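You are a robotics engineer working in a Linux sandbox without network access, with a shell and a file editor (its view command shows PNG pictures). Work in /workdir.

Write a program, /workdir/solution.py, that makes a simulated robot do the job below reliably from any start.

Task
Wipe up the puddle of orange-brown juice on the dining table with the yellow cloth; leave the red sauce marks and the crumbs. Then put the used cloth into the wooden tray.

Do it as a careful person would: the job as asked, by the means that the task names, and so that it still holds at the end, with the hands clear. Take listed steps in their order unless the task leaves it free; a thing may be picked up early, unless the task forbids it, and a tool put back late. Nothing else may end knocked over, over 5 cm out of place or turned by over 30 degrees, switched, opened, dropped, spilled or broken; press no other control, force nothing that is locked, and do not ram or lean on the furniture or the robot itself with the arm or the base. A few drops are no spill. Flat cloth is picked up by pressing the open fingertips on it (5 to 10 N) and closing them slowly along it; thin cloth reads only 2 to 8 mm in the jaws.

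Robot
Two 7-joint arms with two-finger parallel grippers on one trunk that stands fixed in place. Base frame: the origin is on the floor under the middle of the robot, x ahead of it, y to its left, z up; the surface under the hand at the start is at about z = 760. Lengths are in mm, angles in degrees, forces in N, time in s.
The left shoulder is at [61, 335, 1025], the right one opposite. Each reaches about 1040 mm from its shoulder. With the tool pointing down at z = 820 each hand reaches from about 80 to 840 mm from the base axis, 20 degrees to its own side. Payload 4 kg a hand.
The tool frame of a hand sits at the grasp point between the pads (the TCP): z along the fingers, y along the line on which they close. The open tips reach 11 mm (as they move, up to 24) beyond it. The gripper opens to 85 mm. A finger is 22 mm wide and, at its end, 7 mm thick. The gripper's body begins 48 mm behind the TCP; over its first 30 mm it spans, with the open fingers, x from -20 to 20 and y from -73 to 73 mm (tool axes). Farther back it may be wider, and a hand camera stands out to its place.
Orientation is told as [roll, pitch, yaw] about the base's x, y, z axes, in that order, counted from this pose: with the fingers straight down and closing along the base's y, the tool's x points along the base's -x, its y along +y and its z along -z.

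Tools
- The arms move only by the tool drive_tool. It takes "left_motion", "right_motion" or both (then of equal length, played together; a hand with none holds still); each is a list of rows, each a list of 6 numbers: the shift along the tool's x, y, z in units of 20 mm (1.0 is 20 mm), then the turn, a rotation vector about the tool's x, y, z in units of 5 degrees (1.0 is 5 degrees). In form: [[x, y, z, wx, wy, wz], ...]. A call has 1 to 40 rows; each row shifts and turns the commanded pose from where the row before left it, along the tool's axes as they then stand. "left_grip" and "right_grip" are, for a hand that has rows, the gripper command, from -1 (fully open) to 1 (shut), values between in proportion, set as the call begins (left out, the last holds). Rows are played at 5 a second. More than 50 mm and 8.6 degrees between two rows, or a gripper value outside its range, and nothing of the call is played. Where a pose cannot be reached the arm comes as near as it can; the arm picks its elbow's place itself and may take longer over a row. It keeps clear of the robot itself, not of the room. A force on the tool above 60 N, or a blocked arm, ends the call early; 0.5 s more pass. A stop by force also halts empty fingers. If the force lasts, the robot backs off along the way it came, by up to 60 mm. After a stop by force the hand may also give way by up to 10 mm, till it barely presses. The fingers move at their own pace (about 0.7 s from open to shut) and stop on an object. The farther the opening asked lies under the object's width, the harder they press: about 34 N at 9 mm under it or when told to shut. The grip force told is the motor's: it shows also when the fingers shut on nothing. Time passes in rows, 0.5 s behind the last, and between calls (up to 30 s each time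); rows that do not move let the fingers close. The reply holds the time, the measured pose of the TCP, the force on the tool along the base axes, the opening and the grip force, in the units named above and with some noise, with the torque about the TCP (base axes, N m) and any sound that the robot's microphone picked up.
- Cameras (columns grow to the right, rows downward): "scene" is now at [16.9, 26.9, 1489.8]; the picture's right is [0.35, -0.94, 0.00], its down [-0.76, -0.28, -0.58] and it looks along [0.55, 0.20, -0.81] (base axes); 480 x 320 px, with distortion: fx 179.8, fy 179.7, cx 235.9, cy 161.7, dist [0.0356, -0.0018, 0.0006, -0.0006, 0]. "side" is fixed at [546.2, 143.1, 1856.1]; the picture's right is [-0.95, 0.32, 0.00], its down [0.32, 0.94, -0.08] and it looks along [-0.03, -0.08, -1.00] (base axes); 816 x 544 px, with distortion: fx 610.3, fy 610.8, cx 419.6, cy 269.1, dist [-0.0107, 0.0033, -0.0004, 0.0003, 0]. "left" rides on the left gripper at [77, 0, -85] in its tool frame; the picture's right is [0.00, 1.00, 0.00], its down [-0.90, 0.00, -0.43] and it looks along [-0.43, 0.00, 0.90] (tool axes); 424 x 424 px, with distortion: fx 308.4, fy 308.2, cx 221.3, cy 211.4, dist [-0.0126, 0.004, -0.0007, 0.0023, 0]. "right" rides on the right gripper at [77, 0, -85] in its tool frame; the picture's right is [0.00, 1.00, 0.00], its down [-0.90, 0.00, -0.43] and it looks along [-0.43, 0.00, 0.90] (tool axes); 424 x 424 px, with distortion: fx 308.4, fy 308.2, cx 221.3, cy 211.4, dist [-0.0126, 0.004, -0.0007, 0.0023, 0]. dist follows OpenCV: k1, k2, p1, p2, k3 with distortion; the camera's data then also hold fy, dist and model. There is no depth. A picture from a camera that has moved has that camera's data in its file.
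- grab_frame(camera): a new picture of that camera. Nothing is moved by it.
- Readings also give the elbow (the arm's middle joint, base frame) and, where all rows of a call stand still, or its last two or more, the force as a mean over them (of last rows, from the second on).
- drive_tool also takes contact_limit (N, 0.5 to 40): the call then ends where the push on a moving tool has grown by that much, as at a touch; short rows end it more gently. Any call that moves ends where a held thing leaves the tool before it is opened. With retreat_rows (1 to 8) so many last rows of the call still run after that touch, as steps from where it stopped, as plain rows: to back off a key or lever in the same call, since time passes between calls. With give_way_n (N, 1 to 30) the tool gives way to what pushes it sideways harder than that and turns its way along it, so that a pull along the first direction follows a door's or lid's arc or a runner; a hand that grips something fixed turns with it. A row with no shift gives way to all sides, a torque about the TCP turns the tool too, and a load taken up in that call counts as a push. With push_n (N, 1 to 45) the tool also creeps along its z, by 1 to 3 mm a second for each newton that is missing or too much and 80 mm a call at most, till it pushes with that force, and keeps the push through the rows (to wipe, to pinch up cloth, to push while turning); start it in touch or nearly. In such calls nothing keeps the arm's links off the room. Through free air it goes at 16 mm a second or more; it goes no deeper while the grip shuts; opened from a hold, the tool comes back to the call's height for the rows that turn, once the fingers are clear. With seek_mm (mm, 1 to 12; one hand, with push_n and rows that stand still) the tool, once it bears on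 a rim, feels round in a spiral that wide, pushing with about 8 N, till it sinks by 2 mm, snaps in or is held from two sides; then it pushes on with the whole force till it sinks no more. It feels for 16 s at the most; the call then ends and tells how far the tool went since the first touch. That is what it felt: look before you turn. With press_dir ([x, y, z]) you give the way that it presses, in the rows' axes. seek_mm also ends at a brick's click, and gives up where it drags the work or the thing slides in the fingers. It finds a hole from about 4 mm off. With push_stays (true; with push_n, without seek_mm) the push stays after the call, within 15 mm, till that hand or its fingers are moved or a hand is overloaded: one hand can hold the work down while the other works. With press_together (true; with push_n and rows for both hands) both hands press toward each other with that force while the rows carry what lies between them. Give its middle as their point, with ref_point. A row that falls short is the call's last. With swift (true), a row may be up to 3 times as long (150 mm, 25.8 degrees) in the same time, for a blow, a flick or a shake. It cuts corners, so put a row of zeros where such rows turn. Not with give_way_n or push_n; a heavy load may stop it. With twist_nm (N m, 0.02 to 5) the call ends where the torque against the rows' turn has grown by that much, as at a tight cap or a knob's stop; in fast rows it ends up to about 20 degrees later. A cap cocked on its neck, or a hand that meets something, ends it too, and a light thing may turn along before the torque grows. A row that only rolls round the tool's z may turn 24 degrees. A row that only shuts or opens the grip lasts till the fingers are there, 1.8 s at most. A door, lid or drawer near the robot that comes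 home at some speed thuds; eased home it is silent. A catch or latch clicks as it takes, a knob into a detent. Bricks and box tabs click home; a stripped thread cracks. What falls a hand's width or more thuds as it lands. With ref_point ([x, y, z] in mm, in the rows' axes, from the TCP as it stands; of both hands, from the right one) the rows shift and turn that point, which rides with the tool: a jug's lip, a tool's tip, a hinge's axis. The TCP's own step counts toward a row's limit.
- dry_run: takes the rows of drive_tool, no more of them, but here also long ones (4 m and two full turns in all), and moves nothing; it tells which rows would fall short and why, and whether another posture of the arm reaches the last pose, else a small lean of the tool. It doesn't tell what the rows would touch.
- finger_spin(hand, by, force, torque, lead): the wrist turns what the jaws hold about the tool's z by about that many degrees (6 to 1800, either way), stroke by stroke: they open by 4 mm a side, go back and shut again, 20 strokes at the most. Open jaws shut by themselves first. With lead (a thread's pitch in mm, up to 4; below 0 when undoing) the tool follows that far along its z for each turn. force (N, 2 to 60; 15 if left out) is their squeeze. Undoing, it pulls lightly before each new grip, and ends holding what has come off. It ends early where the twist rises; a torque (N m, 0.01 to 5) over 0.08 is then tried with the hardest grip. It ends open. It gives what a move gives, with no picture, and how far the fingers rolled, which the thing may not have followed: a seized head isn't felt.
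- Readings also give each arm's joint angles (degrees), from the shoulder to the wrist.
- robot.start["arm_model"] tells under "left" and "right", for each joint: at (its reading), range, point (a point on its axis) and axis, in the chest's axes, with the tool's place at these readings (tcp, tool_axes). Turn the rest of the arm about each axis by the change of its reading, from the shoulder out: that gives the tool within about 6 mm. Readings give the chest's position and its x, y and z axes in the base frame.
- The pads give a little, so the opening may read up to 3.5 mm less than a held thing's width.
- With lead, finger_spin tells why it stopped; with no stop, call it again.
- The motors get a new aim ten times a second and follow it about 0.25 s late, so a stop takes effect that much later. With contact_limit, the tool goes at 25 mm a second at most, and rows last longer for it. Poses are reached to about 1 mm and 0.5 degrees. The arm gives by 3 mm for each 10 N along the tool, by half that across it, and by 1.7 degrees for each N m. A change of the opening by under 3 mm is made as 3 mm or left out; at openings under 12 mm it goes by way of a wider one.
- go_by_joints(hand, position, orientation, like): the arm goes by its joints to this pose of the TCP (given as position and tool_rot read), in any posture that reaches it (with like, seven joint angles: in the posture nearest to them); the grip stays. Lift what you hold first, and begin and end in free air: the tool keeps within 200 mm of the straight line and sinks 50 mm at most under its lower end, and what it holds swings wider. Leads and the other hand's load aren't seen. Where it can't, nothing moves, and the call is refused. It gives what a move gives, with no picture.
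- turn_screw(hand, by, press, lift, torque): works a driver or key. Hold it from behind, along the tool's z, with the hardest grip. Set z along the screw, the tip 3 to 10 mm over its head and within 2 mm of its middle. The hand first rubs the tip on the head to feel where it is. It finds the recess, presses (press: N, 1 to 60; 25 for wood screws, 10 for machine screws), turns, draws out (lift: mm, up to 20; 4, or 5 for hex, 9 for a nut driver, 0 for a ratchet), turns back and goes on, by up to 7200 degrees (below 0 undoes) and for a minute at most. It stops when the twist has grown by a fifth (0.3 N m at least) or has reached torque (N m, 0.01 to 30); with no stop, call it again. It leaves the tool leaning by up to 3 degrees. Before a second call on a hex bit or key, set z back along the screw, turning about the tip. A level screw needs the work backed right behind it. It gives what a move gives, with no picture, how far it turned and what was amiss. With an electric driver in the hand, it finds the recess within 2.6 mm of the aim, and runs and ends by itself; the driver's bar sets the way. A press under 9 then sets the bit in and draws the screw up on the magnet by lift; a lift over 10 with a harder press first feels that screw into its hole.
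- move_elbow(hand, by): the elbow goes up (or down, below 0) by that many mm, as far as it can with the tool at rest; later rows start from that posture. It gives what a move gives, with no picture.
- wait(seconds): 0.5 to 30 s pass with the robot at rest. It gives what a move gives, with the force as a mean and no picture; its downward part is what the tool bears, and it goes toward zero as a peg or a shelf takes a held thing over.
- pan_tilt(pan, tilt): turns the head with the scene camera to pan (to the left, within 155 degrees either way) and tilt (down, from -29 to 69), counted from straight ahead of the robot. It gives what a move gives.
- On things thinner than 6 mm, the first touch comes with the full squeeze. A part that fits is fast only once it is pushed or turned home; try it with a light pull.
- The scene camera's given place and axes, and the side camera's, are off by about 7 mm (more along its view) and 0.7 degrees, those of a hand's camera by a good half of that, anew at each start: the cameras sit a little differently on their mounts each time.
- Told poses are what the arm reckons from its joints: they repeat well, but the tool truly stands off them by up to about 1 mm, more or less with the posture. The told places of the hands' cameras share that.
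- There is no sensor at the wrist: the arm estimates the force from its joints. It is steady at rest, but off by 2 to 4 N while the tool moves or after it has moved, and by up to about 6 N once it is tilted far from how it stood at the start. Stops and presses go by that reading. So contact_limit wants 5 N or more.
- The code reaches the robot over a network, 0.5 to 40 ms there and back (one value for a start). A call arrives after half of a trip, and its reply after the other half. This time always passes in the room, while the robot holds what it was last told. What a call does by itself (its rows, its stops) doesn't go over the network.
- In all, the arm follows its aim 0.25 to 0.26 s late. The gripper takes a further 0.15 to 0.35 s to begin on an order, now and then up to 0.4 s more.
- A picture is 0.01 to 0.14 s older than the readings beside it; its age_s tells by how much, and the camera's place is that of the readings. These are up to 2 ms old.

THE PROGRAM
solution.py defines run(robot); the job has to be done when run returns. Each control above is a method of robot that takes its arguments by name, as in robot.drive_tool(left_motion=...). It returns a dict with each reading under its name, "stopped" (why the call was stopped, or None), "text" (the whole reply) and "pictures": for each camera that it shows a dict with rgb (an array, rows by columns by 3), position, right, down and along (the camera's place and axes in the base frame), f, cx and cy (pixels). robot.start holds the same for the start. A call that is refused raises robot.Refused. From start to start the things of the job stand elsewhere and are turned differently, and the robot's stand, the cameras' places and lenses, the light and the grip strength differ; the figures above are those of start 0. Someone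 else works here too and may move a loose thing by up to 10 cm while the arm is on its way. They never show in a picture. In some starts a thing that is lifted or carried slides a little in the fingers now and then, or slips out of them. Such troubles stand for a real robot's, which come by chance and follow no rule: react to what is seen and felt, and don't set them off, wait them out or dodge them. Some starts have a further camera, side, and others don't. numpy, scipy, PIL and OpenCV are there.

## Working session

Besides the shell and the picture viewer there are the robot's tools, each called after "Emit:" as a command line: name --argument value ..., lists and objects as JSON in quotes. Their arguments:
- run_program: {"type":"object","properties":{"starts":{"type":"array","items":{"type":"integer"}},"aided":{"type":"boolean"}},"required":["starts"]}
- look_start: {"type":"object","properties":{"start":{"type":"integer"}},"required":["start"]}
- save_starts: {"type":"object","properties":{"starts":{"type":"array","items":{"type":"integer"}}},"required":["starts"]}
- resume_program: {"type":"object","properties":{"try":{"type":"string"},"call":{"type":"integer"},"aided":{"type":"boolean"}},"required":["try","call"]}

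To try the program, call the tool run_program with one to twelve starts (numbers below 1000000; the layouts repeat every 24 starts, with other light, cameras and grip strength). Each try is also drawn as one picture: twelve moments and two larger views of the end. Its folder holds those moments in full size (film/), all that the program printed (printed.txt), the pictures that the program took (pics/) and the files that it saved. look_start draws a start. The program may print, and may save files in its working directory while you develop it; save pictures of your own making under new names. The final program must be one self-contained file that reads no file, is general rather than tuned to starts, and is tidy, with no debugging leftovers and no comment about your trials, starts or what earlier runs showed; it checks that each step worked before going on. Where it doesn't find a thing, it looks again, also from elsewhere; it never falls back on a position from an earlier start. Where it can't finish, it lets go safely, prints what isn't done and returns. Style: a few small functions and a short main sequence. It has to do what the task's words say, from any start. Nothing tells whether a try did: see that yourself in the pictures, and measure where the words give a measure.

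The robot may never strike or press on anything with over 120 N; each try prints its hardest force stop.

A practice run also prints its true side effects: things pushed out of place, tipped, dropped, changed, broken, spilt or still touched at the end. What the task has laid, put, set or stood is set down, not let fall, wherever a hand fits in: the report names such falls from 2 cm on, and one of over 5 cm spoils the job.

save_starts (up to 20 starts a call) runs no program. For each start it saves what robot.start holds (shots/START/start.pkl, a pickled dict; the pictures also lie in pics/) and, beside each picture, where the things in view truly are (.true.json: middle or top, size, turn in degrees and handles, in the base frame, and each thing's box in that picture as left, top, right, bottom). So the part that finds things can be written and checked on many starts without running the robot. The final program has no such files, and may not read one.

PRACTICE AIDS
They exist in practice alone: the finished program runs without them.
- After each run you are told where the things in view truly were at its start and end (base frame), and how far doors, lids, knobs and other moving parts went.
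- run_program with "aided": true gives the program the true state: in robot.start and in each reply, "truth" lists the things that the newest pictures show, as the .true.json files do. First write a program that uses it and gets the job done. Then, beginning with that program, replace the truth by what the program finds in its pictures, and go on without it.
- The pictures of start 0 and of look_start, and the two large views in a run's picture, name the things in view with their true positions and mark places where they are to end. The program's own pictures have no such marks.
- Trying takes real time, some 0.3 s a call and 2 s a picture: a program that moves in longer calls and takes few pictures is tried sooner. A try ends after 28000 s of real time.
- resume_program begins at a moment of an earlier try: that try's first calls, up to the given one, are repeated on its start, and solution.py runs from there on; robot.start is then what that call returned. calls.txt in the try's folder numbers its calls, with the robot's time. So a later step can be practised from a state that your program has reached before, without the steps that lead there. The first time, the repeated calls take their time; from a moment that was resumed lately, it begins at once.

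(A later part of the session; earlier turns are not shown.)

View /workdir/dev/m0.png

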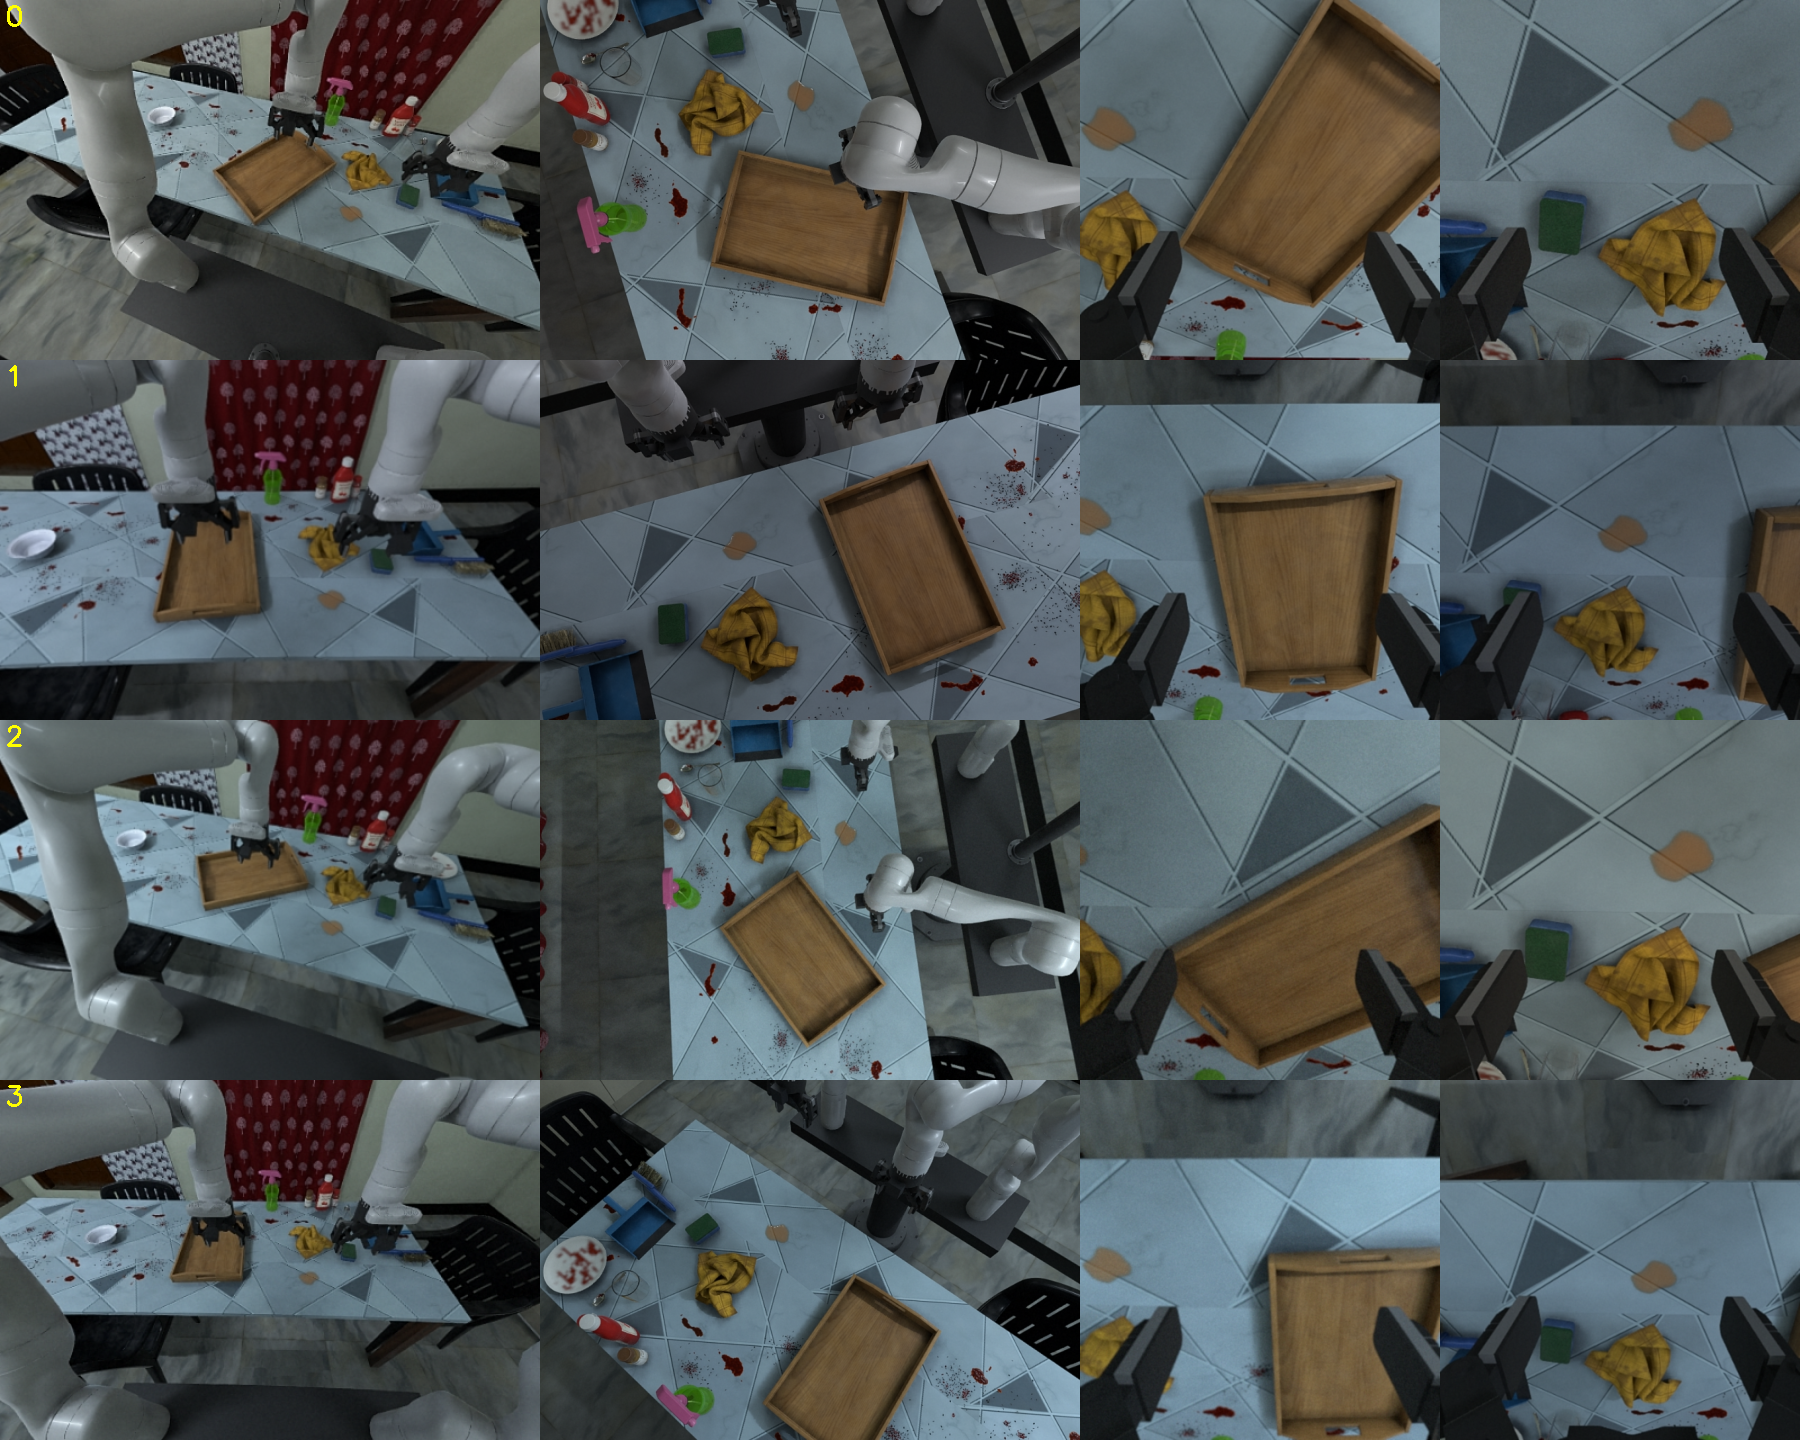

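View /workdir/dev/m1.png

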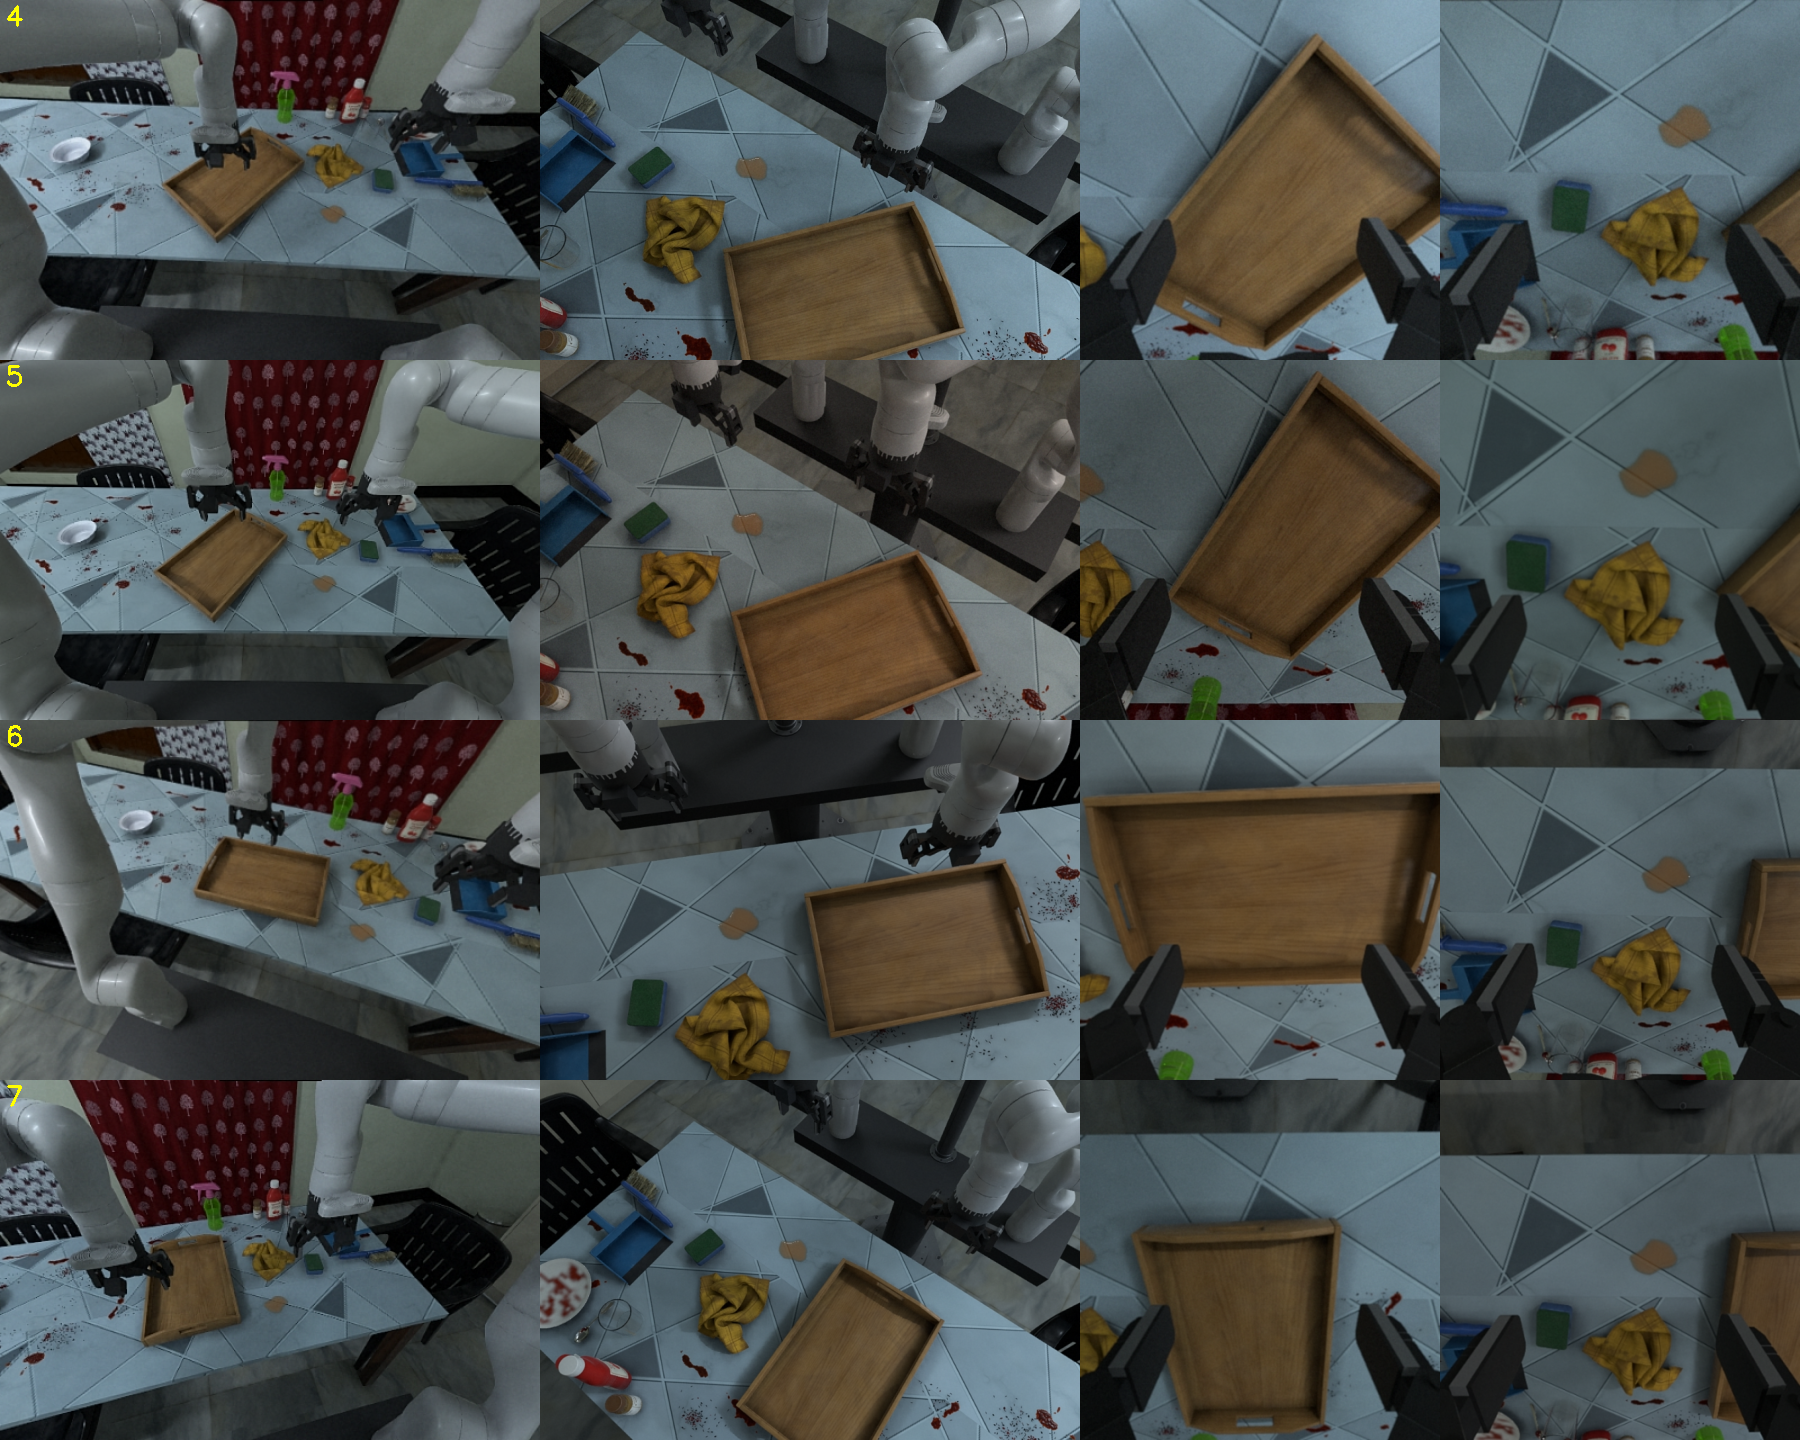

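```bash
cd /workdir && cat > dev/ortho.py <<'EOF'
import pickle, sys, numpy as np, cv2, json
def load(s): return pickle.load(open(f'/workdir/shots/{s}/start.pkl','rb'))
def project(p,P):
    d=P-np.asarray(p['position']); z=d@np.asarray(p['along']); x=d@np.asarray(p['right'])/z; y=d@np.asarray(p['down'])/z
    k1,k2,p1,p2,k3=p['dist']; r2=x*x+y*y; g=1+k1*r2+k2*r2*r2+k3*r2**3
    u=x*g+2*p1*x*y+p2*(r2+2*x*x); v=y*g+p1*(r2+2*y*y)+2*p2*x*y
    u=p['cx']+p['f']*u; v=p['cy']+p['fy']*v
    bad=(z<=0)|(r2>4)
    return np.where(bad,-9,u),np.where(bad,-9,v)
def ortho(p,z=760,res=2.,xr=(250,1150),yr=(-650,650)):
    X,Y=np.meshgrid(np.arange(xr[1],xr[0],-res),np.arange(yr[1],yr[0],-res),indexing='ij')
    u,v=project(p,np.dstack([X,Y,np.full_like(X,z)]))
    return cv2.remap(p['rgb'],u.astype('f4'),v.astype('f4'),cv2.INTER_LINEAR)
if __name__=='__main__':
    ims=[]
    for s in map(int,sys.argv[3:]):
        im=ortho(load(s)['pictures'][sys.argv[2]],res=3.).copy(); cv2.putText(im,str(s),(5,25),0,0.9,(255,255,0),2); ims.append(im)
    while len(ims)%4: ims.append(ims[0]*0)
    cv2.imwrite(sys.argv[1],np.vstack([np.hstack(ims[i:i+4]) for i in range(0,len(ims),4)])[...,::-1])
EOF
python3 dev/ortho.py dev/o.png side $(seq 8 23)
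```

```text
(no output)
```

View /workdir/dev/o.png

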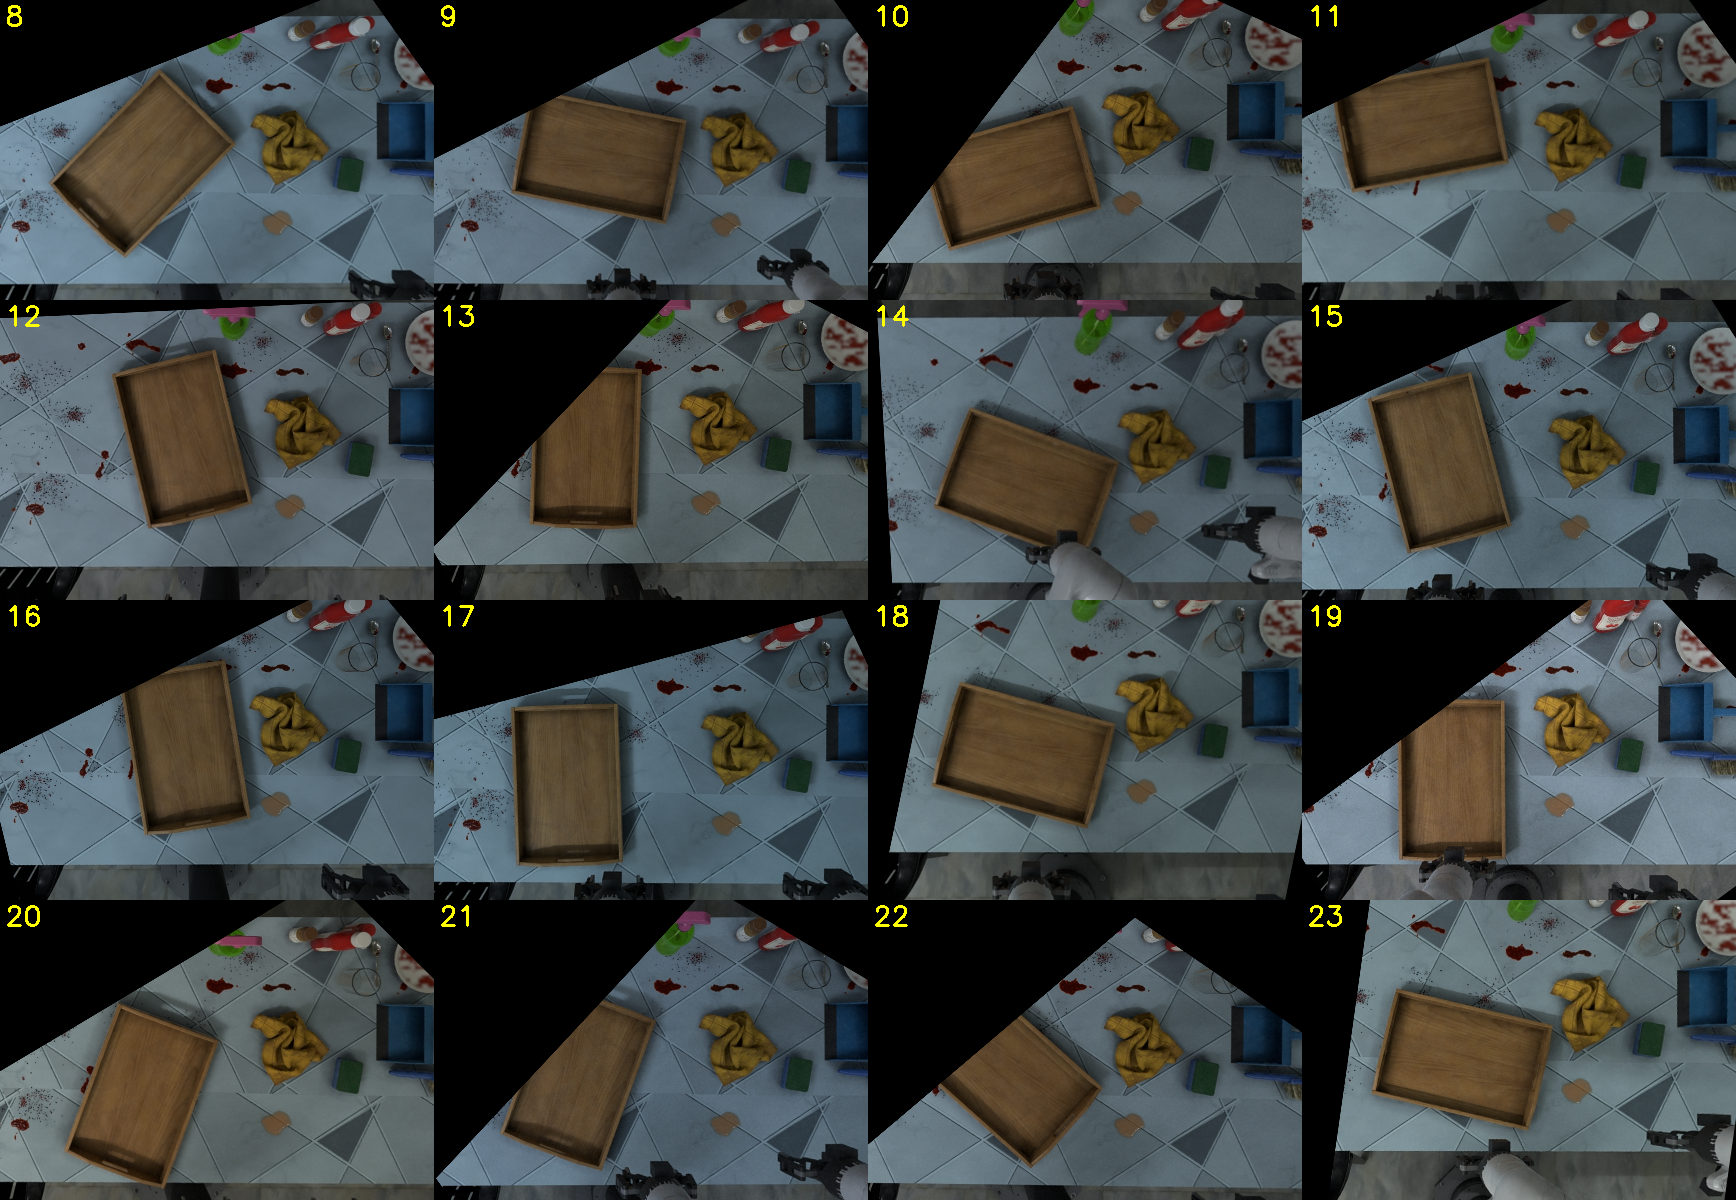

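```bash
cd /workdir && cat > dev/col.py <<'EOF'
import sys; sys.path.insert(0,'/workdir/dev')
from ortho import *
import glob
def truth(s):
    th={}
    for f in glob.glob(f'/workdir/shots/{s}/pics/*.true.json'):
        for t in json.load(open(f))['things']: th[t['name']]=t
    return th
if __name__=='__main__':
  for s in range(0,40,3):
    d=load(s); th=truth(s); c=np.array(th['wiping cloth']['centre']); t=np.array(th['wooden tray']['centre'])
    for cam in ['right','scene']:
        p=d['pictures'][cam]
        def samp(c,r,z):
            X,Y=np.meshgrid(np.arange(-r,r,2.)+c[0],np.arange(-r,r,2.)+c[1])
            u,v=project(p,np.dstack([X,Y,np.full_like(X,z)]))
            ok=(u>0)&(v>0)&(u<p['rgb'].shape[1]-1)&(v<p['rgb'].shape[0]-1)
            return p['rgb'][v[ok].round().astype(int),u[ok].round().astype(int)].astype(float)
        tab=np.median(samp(c+[-250,-80,0],90,760),0)
        out=f'{s} {cam} table {tab}'
        for n,x in [('cloth',samp(c,45,790)),('pud',samp(c+[-232,28,0],15,760)),('tray',samp(t,80,770))]:
            if len(x)==0: continue
            x=x/tab*0.5
            h=cv2.cvtColor(x[None].astype('f4'),cv2.COLOR_RGB2HSV)[0]
            q=np.percentile(h,[10,50,90],axis=0)
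            out+=f' | {n} H{q[:,0].round(0)} S{q[:,1].round(2)} V{q[1,2]:.2f}'
        print(out)
EOF
python3 dev/col.py
```

```text
0 right table [103. 119. 127.] | cloth H[32. 34. 35.] S[0.75 0.79 0.87] V0.47 | pud H[24. 25. 27.] S[0.43 0.53 0.6 ] V0.50
0 scene table [114. 132. 137.] | cloth H[33. 34. 35.] S[0.71 0.77 0.88] V0.46 | pud H[24. 24. 25.] S[0.41 0.51 0.57] V0.50 | tray H[25. 26. 27.] S[0.61 0.63 0.65] V0.51
3 right table [ 99. 122. 137.] | cloth H[32. 34. 35.] S[0.74 0.78 0.85] V0.51 | pud H[23. 25. 28.] S[0.1  0.47 0.53] V0.51
3 scene table [100. 123. 135.] | cloth H[33. 33. 35.] S[0.72 0.77 0.88] V0.55 | pud H[23. 24. 26.] S[0.22 0.45 0.53] V0.51 | tray H[23. 26. 28.] S[0.12 0.61 0.63] V0.50
6 right table [ 90. 105. 111.] | cloth H[33. 35. 36.] S[0.76 0.8  0.91] V0.44 | pud H[24. 25. 29.] S[0.15 0.51 0.58] V0.48
6 scene table [104. 123. 131.] | cloth H[33. 34. 35.] S[0.71 0.79 0.9 ] V0.45 | pud H[23. 25. 28.] S[0.21 0.48 0.56] V0.49 | tray H[25. 26. 27.] S[0.61 0.63 0.65] V0.50
9 right table [102. 117. 125.] | cloth H[32. 34. 35.] S[0.74 0.78 0.87] V0.49 | pud H[23. 25. 26.] S[0.38 0.51 0.57] V0.49
9 scene table [103. 120. 131.] | cloth H[33. 34. 35.] S[0.74 0.77 0.92] V0.50 | pud H[24. 24. 25.] S[0.5  0.54 0.55] V0.50 | tray H[25. 26. 27.] S[0.61 0.63 0.65] V0.49
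12 right table [ 90. 110. 124.] | cloth H[32. 34. 36.] S[0.75 0.8  0.89] V0.42 | pud H[23. 25. 40.] S[0.05 0.49 0.56] V0.49 | tray H[24. 26. 41.] S[0.14 0.59 0.62] V0.49
12 scene table [ 97. 117. 131.] | cloth H[33. 34. 35.] S[0.75 0.79 0.9 ] V0.44 | pud H[23. 24. 25.] S[0.45 0.53 0.56] V0.51 | tray H[25. 26. 27.] S[0.58 0.63 0.66] V0.48
15 right table [ 86. 107. 117.] | cloth H[33. 34. 35.] S[0.77 0.81 0.88] V0.42 | pud H[24. 25. 26.] S[0.24 0.52 0.58] V0.49
15 scene table [102. 121. 130.] | cloth H[33. 34. 35.] S[0.72 0.78 0.91] V0.44 | pud H[23. 25. 26.] S[0.44 0.51 0.57] V0.50 | tray H[25. 26. 27.] S[0.6  0.63 0.65] V0.51
18 right table [ 96. 112. 114.] | cloth H[32. 34. 35.] S[0.75 0.79 0.89] V0.51 | pud H[24. 25. 26.] S[0.21 0.5  0.56] V0.52 | tray H[24. 25. 27.] S[0.2  0.6  0.62] V0.51
18 scene table [ 99. 114. 117.] | cloth H[33. 34. 35.] S[0.74 0.78 0.89] V0.54 | pud H[23. 24. 26.] S[0.47 0.54 0.56] V0.53 | tray H[25. 26. 28.] S[0.61 0.63 0.66] V0.53
21 right table [ 77. 102. 120.] | cloth H[32. 34. 35.] S[0.76 0.8  0.89] V0.45 | pud H[23. 25. 28.] S[0.19 0.51 0.59] V0.49
21 scene table [ 93. 111. 126.] | cloth H[33. 34. 35.] S[0.73 0.78 0.91] V0.46 | pud H[24. 25. 27.] S[0.4  0.5  0.55] V0.50 | tray H[25. 26. 28.] S[0.6  0.62 0.64] V0.52
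24 right table [ 94. 110. 113.] | cloth H[33. 35. 36.] S[0.76 0.8  0.92] V0.46 | pud H[23. 25. 28.] S[0.43 0.53 0.58] V0.51 | tray H[24. 25. 27.] S[0.56 0.58 0.61] V0.51
24 scene table [109. 121. 120.] | cloth H[33. 35. 36.] S[0.74 0.8  0.9 ] V0.47 | pud H[ 22.  26. 178.] S[0.01 0.2  0.49] V0.49 | tray H[26. 27. 28.] S[0.61 0.63 0.66] V0.50
27 right table [113. 137. 155.] | cloth H[33. 34. 35.] S[0.74 0.77 0.84] V0.45 | pud H[24. 25. 26.] S[0.35 0.48 0.55] V0.51 | tray H[18. 25. 34.] S[0.13 0.16 0.18] V0.26
27 scene table [104. 124. 138.] | cloth H[18. 33. 50.] S[0.13 0.4  0.81] V0.11 | pud H[23. 24. 25.] S[0.25 0.48 0.53] V0.50 | tray H[24. 26. 27.] S[0.53 0.62 0.63] V0.50
30 right table [103. 120. 124.] | cloth H[33. 34. 36.] S[0.74 0.79 0.9 ] V0.46 | pud H[24. 25. 35.] S[0.04 0.49 0.56] V0.50 | tray H[25. 26. 27.] S[0.57 0.59 0.61] V0.52
30 scene table [ 97. 110. 114.] | cloth H[33. 35. 36.] S[0.74 0.79 0.89] V0.48 | pud H[24. 25. 26.] S[0.48 0.54 0.57] V0.52 | tray H[25. 27. 28.] S[0.61 0.63 0.66] V0.53
33 right table [ 89. 105. 113.] | cloth H[32. 34. 36.] S[0.76 0.8  0.91] V0.45 | pud H[24. 25. 27.] S[0.35 0.52 0.59] V0.48
33 scene table [ 91. 104. 111.] | cloth H[32. 34. 36.] S[0.75 0.8  0.92] V0.47 | pud H[21. 24. 27.] S[0.33 0.51 0.57] V0.49 | tray H[25. 26. 28.] S[0.61 0.64 0.66] V0.51
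36 right table [ 91.  99. 102.] | cloth H[33. 35. 35.] S[0.77 0.8  0.89] V0.48 | pud H[24. 25. 26.] S[0.41 0.53 0.59] V0.49 | tray H[25. 26. 27.] S[0.6  0.62 0.64] V0.48
36 scene table [101. 116. 123.] | cloth H[33. 34. 35.] S[0.73 0.78 0.91] V0.49 | pud H[24. 25. 27.] S[0.35 0.49 0.57] V0.50 | tray H[26. 26. 27.] S[0.62 0.64 0.66] V0.46
39 right table [ 91. 117. 134.] | cloth H[33. 34. 36.] S[0.75 0.79 0.87] V0.41 | pud H[23. 24. 26.] S[0.32 0.52 0.57] V0.49
39 scene table [ 86. 110. 126.] | cloth H[33. 34. 35.] S[0.74 0.78 0.86] V0.44 | pud H[23. 24. 25.] S[0.49 0.54 0.57] V0.51 | tray H[23. 25. 27.] S[0.13 0.62 0.64] V0.52
```

```bash
cd /workdir && cat > dev/base.py <<'EOF'
import numpy as np, cv2
from scipy.spatial.transform import Rotation as Rot
DOWN = np.diag([-1., 1., -1.])
def rot(rpy): return Rot.from_euler('xyz', rpy, degrees=True).as_matrix() @ DOWN
class Bot:
    def __init__(s, robot): s.r=robot; s.now=robot.start
    def pose(s,h): return np.array(s.now[h+'_position'],float), rot(s.now[h+'_tool_rot'])
    def rows(s,h,pts,step=40.,turn=7.,n=None):
        p,R=s.pose(h); rows=[]
        for q,Q in pts:
            q=np.array(q,float); Q=R if Q is None else Q
            w=Rot.from_matrix(R.T@Q).as_rotvec(degrees=True)
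            k=n or max(1,int(np.ceil(max(np.linalg.norm(q-p)/step,np.linalg.norm(w)/turn))))
            d=(q-p)/k
            for _ in range(k):
                rows.append([*(R.T@d/20),*(w/k/5)]); R=R@Rot.from_rotvec(w/k,degrees=True).as_matrix()
            p=q
        return [[float(v) for v in r] for r in rows]
    def log(s,h,tag=''):
        n=s.now; print(tag,'t',n['t'],n[h+'_position'],n[h+'_tool_rot'],'F',n[h+'_contact_force'],'w',n[h+'_width'],n[h+'_finger_force'],'stop',n['stopped'],list(n.get('pictures',{})))
    def go(s,h,pts,grip=None,step=40.,turn=7.,tag='',**kw):
        a={h+'_motion':s.rows(h,pts,step,turn)}
        if grip is not None: a[h+'_grip']=grip
        s.now=s.r.drive_tool(**a,**kw); s.log(h,tag); return s.now
    def hold(s,h,n=3,grip=None,tag='',**kw):
        a={h+'_motion':[[0]*6]*n}
        if grip is not None: a[h+'_grip']=grip
        s.now=s.r.drive_tool(**a,**kw); s.log(h,tag); return s.now
    def pic(s,c):
        r=s.r.grab_frame(camera=c); return r['pictures'][c]
def truth(r):
    t=r.get('truth')
    if isinstance(t,dict): t=t.get('things',t)
    return {x['name']:x for x in t}
EOF
cat dev/base.py > solution.py; cat >> solution.py <<'EOF'
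def run(robot):
    b=Bot(robot); print(robot.start['truth'])
    T=truth(robot.start); c=np.array(T['wiping cloth']['centre']); pud=c[:2]+[-225,32]
    b.go('left',[([430,230,1050],rot([-35,0,0]))],tag='left')
    print(b.now['text'])
    R=rot([0,0,0])
    b.go('right',[([c[0]-10,c[1],930],R)],tag='above')
    b.pic('right'); b.pic('left')
    b.go('right',[([c[0]-10,c[1],830],R)],tag='near')
    b.go('right',[([c[0]-10,c[1],765],R)],step=5,contact_limit=7,tag='touch')
    print(b.now['text'])
    b.pic('right'); b.pic('left')
    b.go('right',[(b.pose('right')[0]+[0,0,8],R)],step=4,tag='ease')
    b.hold('right',8,grip=1,tag='shut')
    b.pic('right'); b.pic('left')
    b.go('right',[([c[0]-10,c[1],1020],R)],step=25,tag='lift')
    for k in ['right','left','scene','side']: r=robot.grab_frame(camera=k)
    print(truth(r)['wiping cloth'])
    b.go('right',[([*pud,1020],R)],step=25,tag='over')
    for k in ['right','left','scene','side']: r=robot.grab_frame(camera=k)
    b.go('right',[([*pud,830],R)],step=20,tag='down')
    b.go('right',[([*pud,770],R)],step=5,contact_limit=7,tag='touch')
    for k in ['right','left','scene','side']: r=robot.grab_frame(camera=k)
    print(truth(r)['wiping cloth'])
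    p=b.pose('right')[0]
    b.go('right',[(p+[30,0,0],R),(p+[-30,0,0],R),(p,R)],step=10,push_n=7,tag='wipe')
    print(b.now['text'])
    b.go('right',[([*pud,1020],R)],step=25,tag='lift')
    b.go('right',[([pud[0]+100,pud[1],1020],R)],step=25,tag='aside')
    for k in ['right','left','scene','side']: r=robot.grab_frame(camera=k)
    print(truth(r)['wiping cloth'])
EOF
```

```text
(no output)
```

Emit:
run_program --starts '[0]' --aided true

```text
start 0: the program ran to its end; ended at 33 s after 35 calls; force stops 0; side effects: cloth is still touched; cloth was laid on the spill, not wiped over it; picture: runs/003_start0/film.png
truly, at the start (base frame, mm): wiping cloth middle [733.0, -203.0, 777.0], its own corners [[769.0, -92.0, 761.0], [811.0, -215.0, 761.0], [695.0, -304.0, 761.0], [593.0, -168.0, 761.0]], 30% lying open; wooden tray middle [574.0, 178.0, 791.0], turned 148.0 degrees; sponge middle [630.0, -375.0, 776.0]
truly, at the end (base frame, mm): wiping cloth middle [617.0, -165.0, 969.0], its own corners [[611.0, -154.0, 899.0], [707.0, -151.0, 884.0], [647.0, -182.0, 904.0], [543.0, -151.0, 874.0]], 10% lying open; wooden tray middle [574.0, 178.0, 791.0], turned 148.0 degrees; sponge middle [630.0, -375.0, 776.0]; tumbler middle [910.0, -385.0, 806.0], turned -90.0 degrees; tomato ketchup bottle flip lid middle [1025.0, -310.0, 960.0], turned to -0.0 degrees (shut 0.0, open 150.0)
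truly, parts that move: tomato ketchup bottle flip lid turns from 0 (shut) to 150 (open) degrees: -0 at the start, -0 to -0 on the way, -0 at the end; spray trigger turns from 0 (shut) to 20 (open) degrees: -0 at the start, -0 to -0 on the way, -0 at the end
, 0.5] w 4.8 33.5 stop None []
{'name': 'wiping cloth', 'centre': [729.0, -194.0, 960.0], 'corners': [[818.0, -170.0, 873.0], [709.0, -122.0, 924.0], [631.0, -205.0, 909.0], [686.0, -254.0, 946.0]], 'top_z': 1032.0, 'own_corners': [[709.0, -163.0, 893.0], [818.0, -170.0, 873.0], [760.0, -215.0, 894.0], [650.0, -183.0, 870.0]], 'lies_open': 0.13}
over t 20.1 [508.1, -173.4, 1019.4] [0.1, -0.1, 0.2] F [-1.1, 1.2, 1.6] w 4.8 34.0 stop None []
down t 23.0 [507.5, -171.0, 830.8] [0.0, 0.1, 0.2] F [-2.5, 0.1, 2.2] w 4.8 34.4 stop None []
touch t 25.9 [508.1, -171.2, 787.6] [0.0, 0.1, -0.4] F [-0.9, -0.4, 5.4] w 4.8 34.2 stop stopped in row 12 (right hand): the force on the tool changed by as much as was asked; the commanded pose now lies on the row's line, as far along as the tool got []
{'name': 'wiping cloth', 'centre': [517.0, -161.0, 777.0], 'corners': [[608.0, -164.0, 764.0], [569.0, -103.0, 777.0], [402.0, -130.0, 761.0], [461.0, -206.0, 761.0]], 'top_z': 819.0, 'own_corners': [[478.0, -141.0, 761.0], [608.0, -164.0, 764.0], [544.0, -197.0, 761.0], [431.0, -163.0, 761.0]], 'lies_open': 0.17}
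wipe t 28.9 [506.5, -170.1, 786.9] [-0.4, 0.1, 0.2] F [-5.3, -0.9, 8.6] w 4.8 34.0 stop None []
t: 28.9
left_position: [429.9, 230.2, 1050.3]
left_tool_rot: [-34.8, 0.0, -0.2]
left_contact_force: [-0.1, -0.3, 0.7]
left_torque: [0.3, -0.02, -0.26]
left_width: 85.2
left_finger_force: 0.0
left_joint angles: [-61.0, 29.2, -72.8, 100.3, -7.3, 65.2, 174.9]
left_elbow: [148.2, 509.9, 1395.0]
right_position: [506.5, -170.1, 786.9]
right_tool_rot: [-0.4, 0.1, 0.2]
right_contact_force: [-5.3, -0.9, 8.6]
right_torque: [-0.02, -0.42, -0.05]
right_width: 4.8
right_finger_force: 34.0
right_joint angles: [-10.5, 54.3, -52.0, 98.3, 51.8, 55.0, 117.7]
right_elbow: [391.0, -399.8, 1275.0]
right joints allow a turn about the tool's z of: [360.0, -70.0]
chest position: [-0.3, -0.0, 1024.9]
chest axes: [[1.0, 0.0, 0.0002], [0.0, 1.0, 0.0], [-0.0002, 0.0, 1.0]]
head pan, tilt: [20.2, 54.2]
lift t 31.4 [508.1, -172.7, 1018.1] [0.3, -0.1, 0.0] F [-0.7, 0.8, 0.8] w 4.8 34.0 stop None []
aside t 32.8 [607.8, -170.6, 1019.8] [-0.1, 0.0, 0.1] F [-3.2, 0.5, 1.4] w 4.8 33.7 stop None []
{'name': 'wiping cloth', 'centre': [617.0, -165.0, 969.0], 'corners': [[707.0, -153.0, 884.0], [658.0, -110.0, 900.0], [522.0, -152.0, 911.0], [567.0, -221.0, 953.0]], 'top_z': 1043.0, 'own_corners': [[611.0, -154.0, 899.0], [707.0, -153.0, 884.0], [646.0, -183.0, 904.0], [543.0, -152.0, 874.0]], 'lies_open': 0.11}
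```

View /workdir/runs/003_start0/film.png

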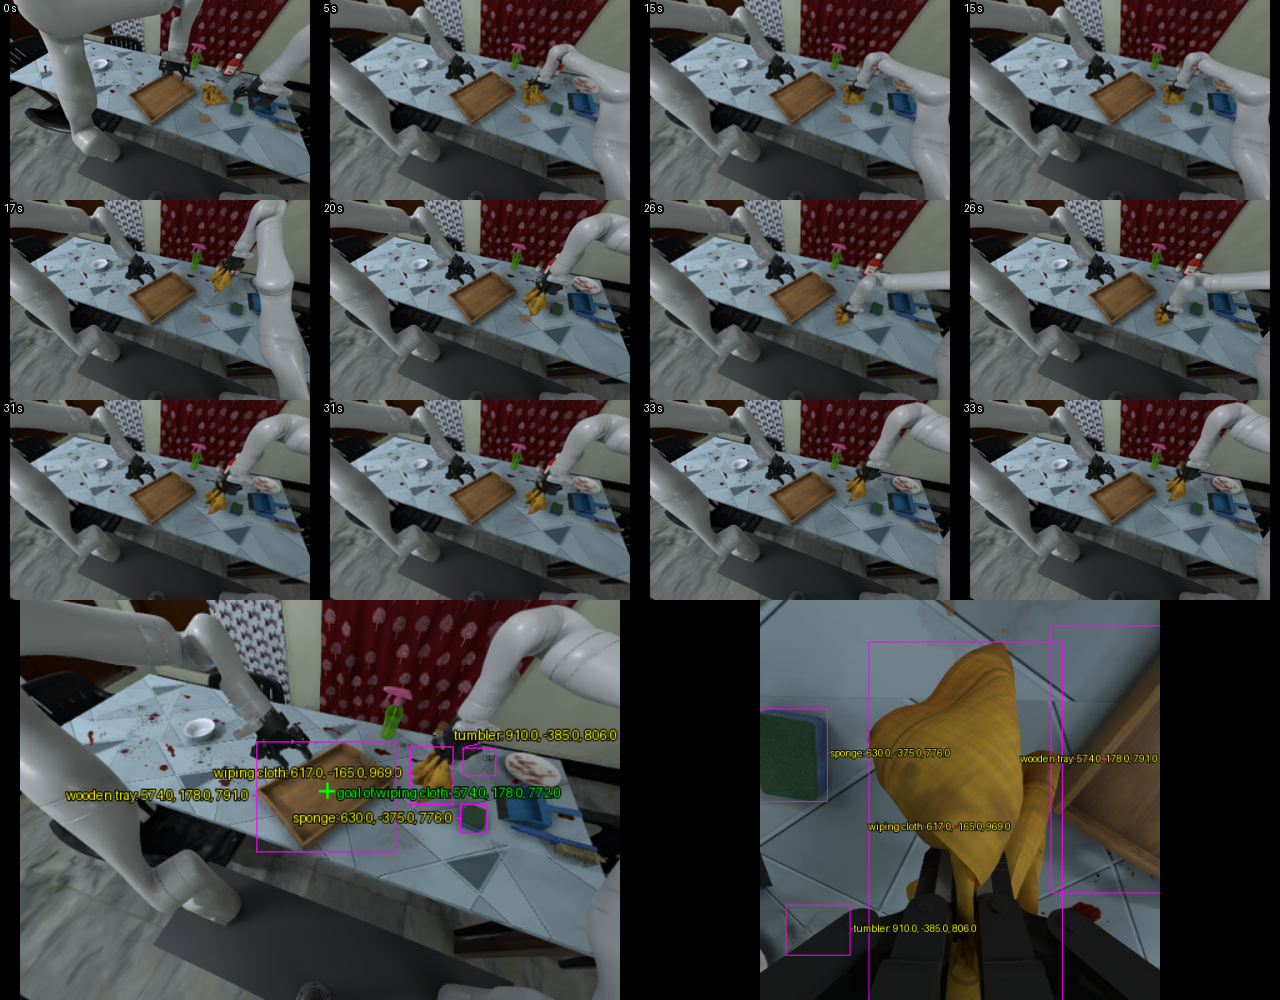

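```bash
cd /workdir/runs/003_start0 && ls . pics film | tr '\n' ' ' && cut -c1-220 printed.txt | grep -v -e '^left_' -e '^right_' -e '^chest' | head -30; cut -c1-100 calls.txt | head -40
```

```text
.: calls.txt film film.png pics printed.txt solution.py  film: 00_0s.png 01_5s.png 02_15s.png 03_15s.png 04_17s.png 05_20s.png 06_26s.png 07_26s.png 08_31s.png 09_31s.png 10_33s.png 11_33s.png  pics: 000_left.json 000_left.png 000_right.json 000_right.png 000_scene.json 000_scene.png 000_side.json 000_side.png 003_right.json 003_right.png 004_left.json 004_left.png 008_right.json 008_right.png 009_left.json 009_left.png 013_right.json 013_right.png 014_left.json 014_left.png 016_right.json 016_right.png 017_left.json 017_left.png 018_scene.json 018_scene.png 019_side.json 019_side.png 021_right.json 021_right.png 022_left.json 022_left.png 023_scene.json 023_scene.png 024_side.json 024_side.png 028_right.json 028_right.png 029_left.json 029_left.png 030_scene.json 030_scene.png 031_side.json 031_side.png 036_right.json 036_right.png 037_left.json 037_left.png 038_scene.json 038_scene.png 039_side.json 039_side.png [{'name': 'wiping cloth', 'centre': [733.0, -203.0, 777.0], 'corners': [[818.0, -226.0, 766.0], [769.0, -92.0, 761.0], [593.0, -168.0, 761.0], [706.0, -325.0, 766.0]], 'top_z': 821.0, 'own_corners': [[769.0, -92.0, 761.0
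left t 2.1 [429.3, 229.6, 1050.3] [-35.0, -0.1, -0.2] F [-0.2, -1.1, 1.6] w 85.2 0.0 stop None []
t: 2.1
left joints allow a turn about the tool's z of: [80.0, -360.0]
head pan, tilt: [20.2, 54.2]
above t 4.2 [722.6, -202.2, 929.8] [0.0, 0.2, 0.0] F [-1.4, -0.2, 1.3] w 85.2 0.0 stop None []
near t 5.4 [723.7, -203.3, 830.4] [0.0, -0.1, -0.1] F [-2.0, 0.5, 1.7] w 85.2 0.1 stop None []
touch t 9.0 [722.9, -204.1, 773.2] [0.3, -0.4, -0.1] F [-1.0, 0.9, 3.0] w 85.2 0.7 stop stopped in row 14 (right hand): the force on the tool changed by as much as was asked; the commanded pose now lies on the row's line
t: 9.0
right joints allow a turn about the tool's z of: [350.0, -30.0]
head pan, tilt: [20.2, 54.2]
stopped in row 14 (right hand): the force on the tool changed by as much as was asked; the commanded pose now lies on the row's line, as far along as the tool got
ease t 10.0 [722.4, -204.0, 780.7] [-0.4, 0.2, 0.4] F [-1.3, 1.1, 0.8] w 85.2 0.1 stop None []
shut t 14.7 [723.9, -203.7, 786.1] [0.0, 0.0, 0.2] F [-1.6, 0.2, 8.4] w 4.8 34.3 stop None []
lift t 17.4 [721.2, -201.4, 1008.7] [-0.2, 0.0, -0.2] F [-1.8, 1.4, 0.5] w 4.8 33.5 stop None []
{'name': 'wiping cloth', 'centre': [729.0, -194.0, 960.0], 'corners': [[818.0, -170.0, 873.0], [709.0, -122.0, 924.0], [631.0, -205.0, 909.0], [686.0, -254.0, 946.0]], 'top_z': 1032.0, 'own_corners': [[709.0, -163.0, 893
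over t 20.1 [508.1, -173.4, 1019.4] [0.1, -0.1, 0.2] F [-1.1, 1.2, 1.6] w 4.8 34.0 stop None []
down t 23.0 [507.5, -171.0, 830.8] [0.0, 0.1, 0.2] F [-2.5, 0.1, 2.2] w 4.8 34.4 stop None []
touch t 25.9 [508.1, -171.2, 787.6] [0.0, 0.1, -0.4] F [-0.9, -0.4, 5.4] w 4.8 34.2 stop stopped in row 12 (right hand): the force on the tool changed by as much as was asked; the commanded pose now lies on the row's lin
{'name': 'wiping cloth', 'centre': [517.0, -161.0, 777.0], 'corners': [[608.0, -164.0, 764.0], [569.0, -103.0, 777.0], [402.0, -130.0, 761.0], [461.0, -206.0, 761.0]], 'top_z': 819.0, 'own_corners': [[478.0, -141.0, 761.
wipe t 28.9 [506.5, -170.1, 786.9] [-0.4, 0.1, 0.2] F [-5.3, -0.9, 8.6] w 4.8 34.0 stop None []
t: 28.9
right joints allow a turn about the tool's z of: [360.0, -70.0]
head pan, tilt: [20.2, 54.2]
lift t 31.4 [508.1, -172.7, 1018.1] [0.3, -0.1, 0.0] F [-0.7, 0.8, 0.8] w 4.8 34.0 stop None []
aside t 32.8 [607.8, -170.6, 1019.8] [-0.1, 0.0, 0.1] F [-3.2, 0.5, 1.4] w 4.8 33.7 stop None []
{'name': 'wiping cloth', 'centre': [617.0, -165.0, 969.0], 'corners': [[707.0, -153.0, 884.0], [658.0, -110.0, 900.0], [522.0, -152.0, 911.0], [567.0, -221.0, 953.0]], 'top_z': 1043.0, 'own_corners': [[611.0, -154.0, 899
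1 2.1 s drive_tool
2 4.2 s drive_tool
3 4.3 s grab_frame
4 4.3 s grab_frame
5 5.4 s drive_tool
6 9.0 s drive_tool
7 9.0 s grab_frame
8 9.0 s grab_frame
9 10.0 s drive_tool
10 14.7 s drive_tool
11 14.7 s grab_frame
12 14.8 s grab_frame
13 17.4 s drive_tool
14 17.4 s grab_frame
15 17.4 s grab_frame
16 17.5 s grab_frame
17 17.5 s grab_frame
18 20.1 s drive_tool
19 20.2 s grab_frame
20 20.2 s grab_frame
21 20.2 s grab_frame
22 20.3 s grab_frame
23 23.0 s drive_tool
24 25.9 s drive_tool
25 25.9 s grab_frame
26 25.9 s grab_frame
27 25.9 s grab_frame
28 26.0 s grab_frame
29 28.9 s drive_tool
30 31.4 s drive_tool
31 32.8 s drive_tool
32 32.8 s grab_frame
33 32.8 s grab_frame
34 32.9 s grab_frame
35 32.9 s grab_frame
```

```bash
cd /workdir && cat > dev/sheet.py <<'EOF'
import sys, cv2, numpy as np, glob, os
# sheet.py out run h cols names...
out,run,h,cols=sys.argv[1],sys.argv[2],int(sys.argv[3]),int(sys.argv[4])
fs=[]
for n in sys.argv[5:]: fs+=sorted(glob.glob(f'{run}/pics/{n}.png')) or sorted(glob.glob(f'{run}/{n}.png'))
ims=[]
for f in fs:
    im=cv2.imread(f); im=cv2.resize(im,(int(im.shape[1]*h/im.shape[0]),h),interpolation=cv2.INTER_AREA)
    cv2.putText(im,os.path.basename(f)[:-4] if '*' not in run else f.split('/')[1]+' '+os.path.basename(f)[:-4],(4,16),0,0.5,(0,255,255),1); ims.append(im)
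rows=[np.hstack(ims[i:i+cols]) for i in range(0,len(ims),cols)]; w=max(r.shape[1] for r in rows)
cv2.imwrite(out,np.vstack([np.pad(r,((0,0),(0,w-r.shape[1]),(0,0))) for r in rows]))
EOF
python3 dev/sheet.py dev/s.png runs/003_start0 340 4 003_right 008_right 013_right 014_left 017_left 022_left 029_left 037_left 024_side 031_side 039_side
```

```text
(no output)
```

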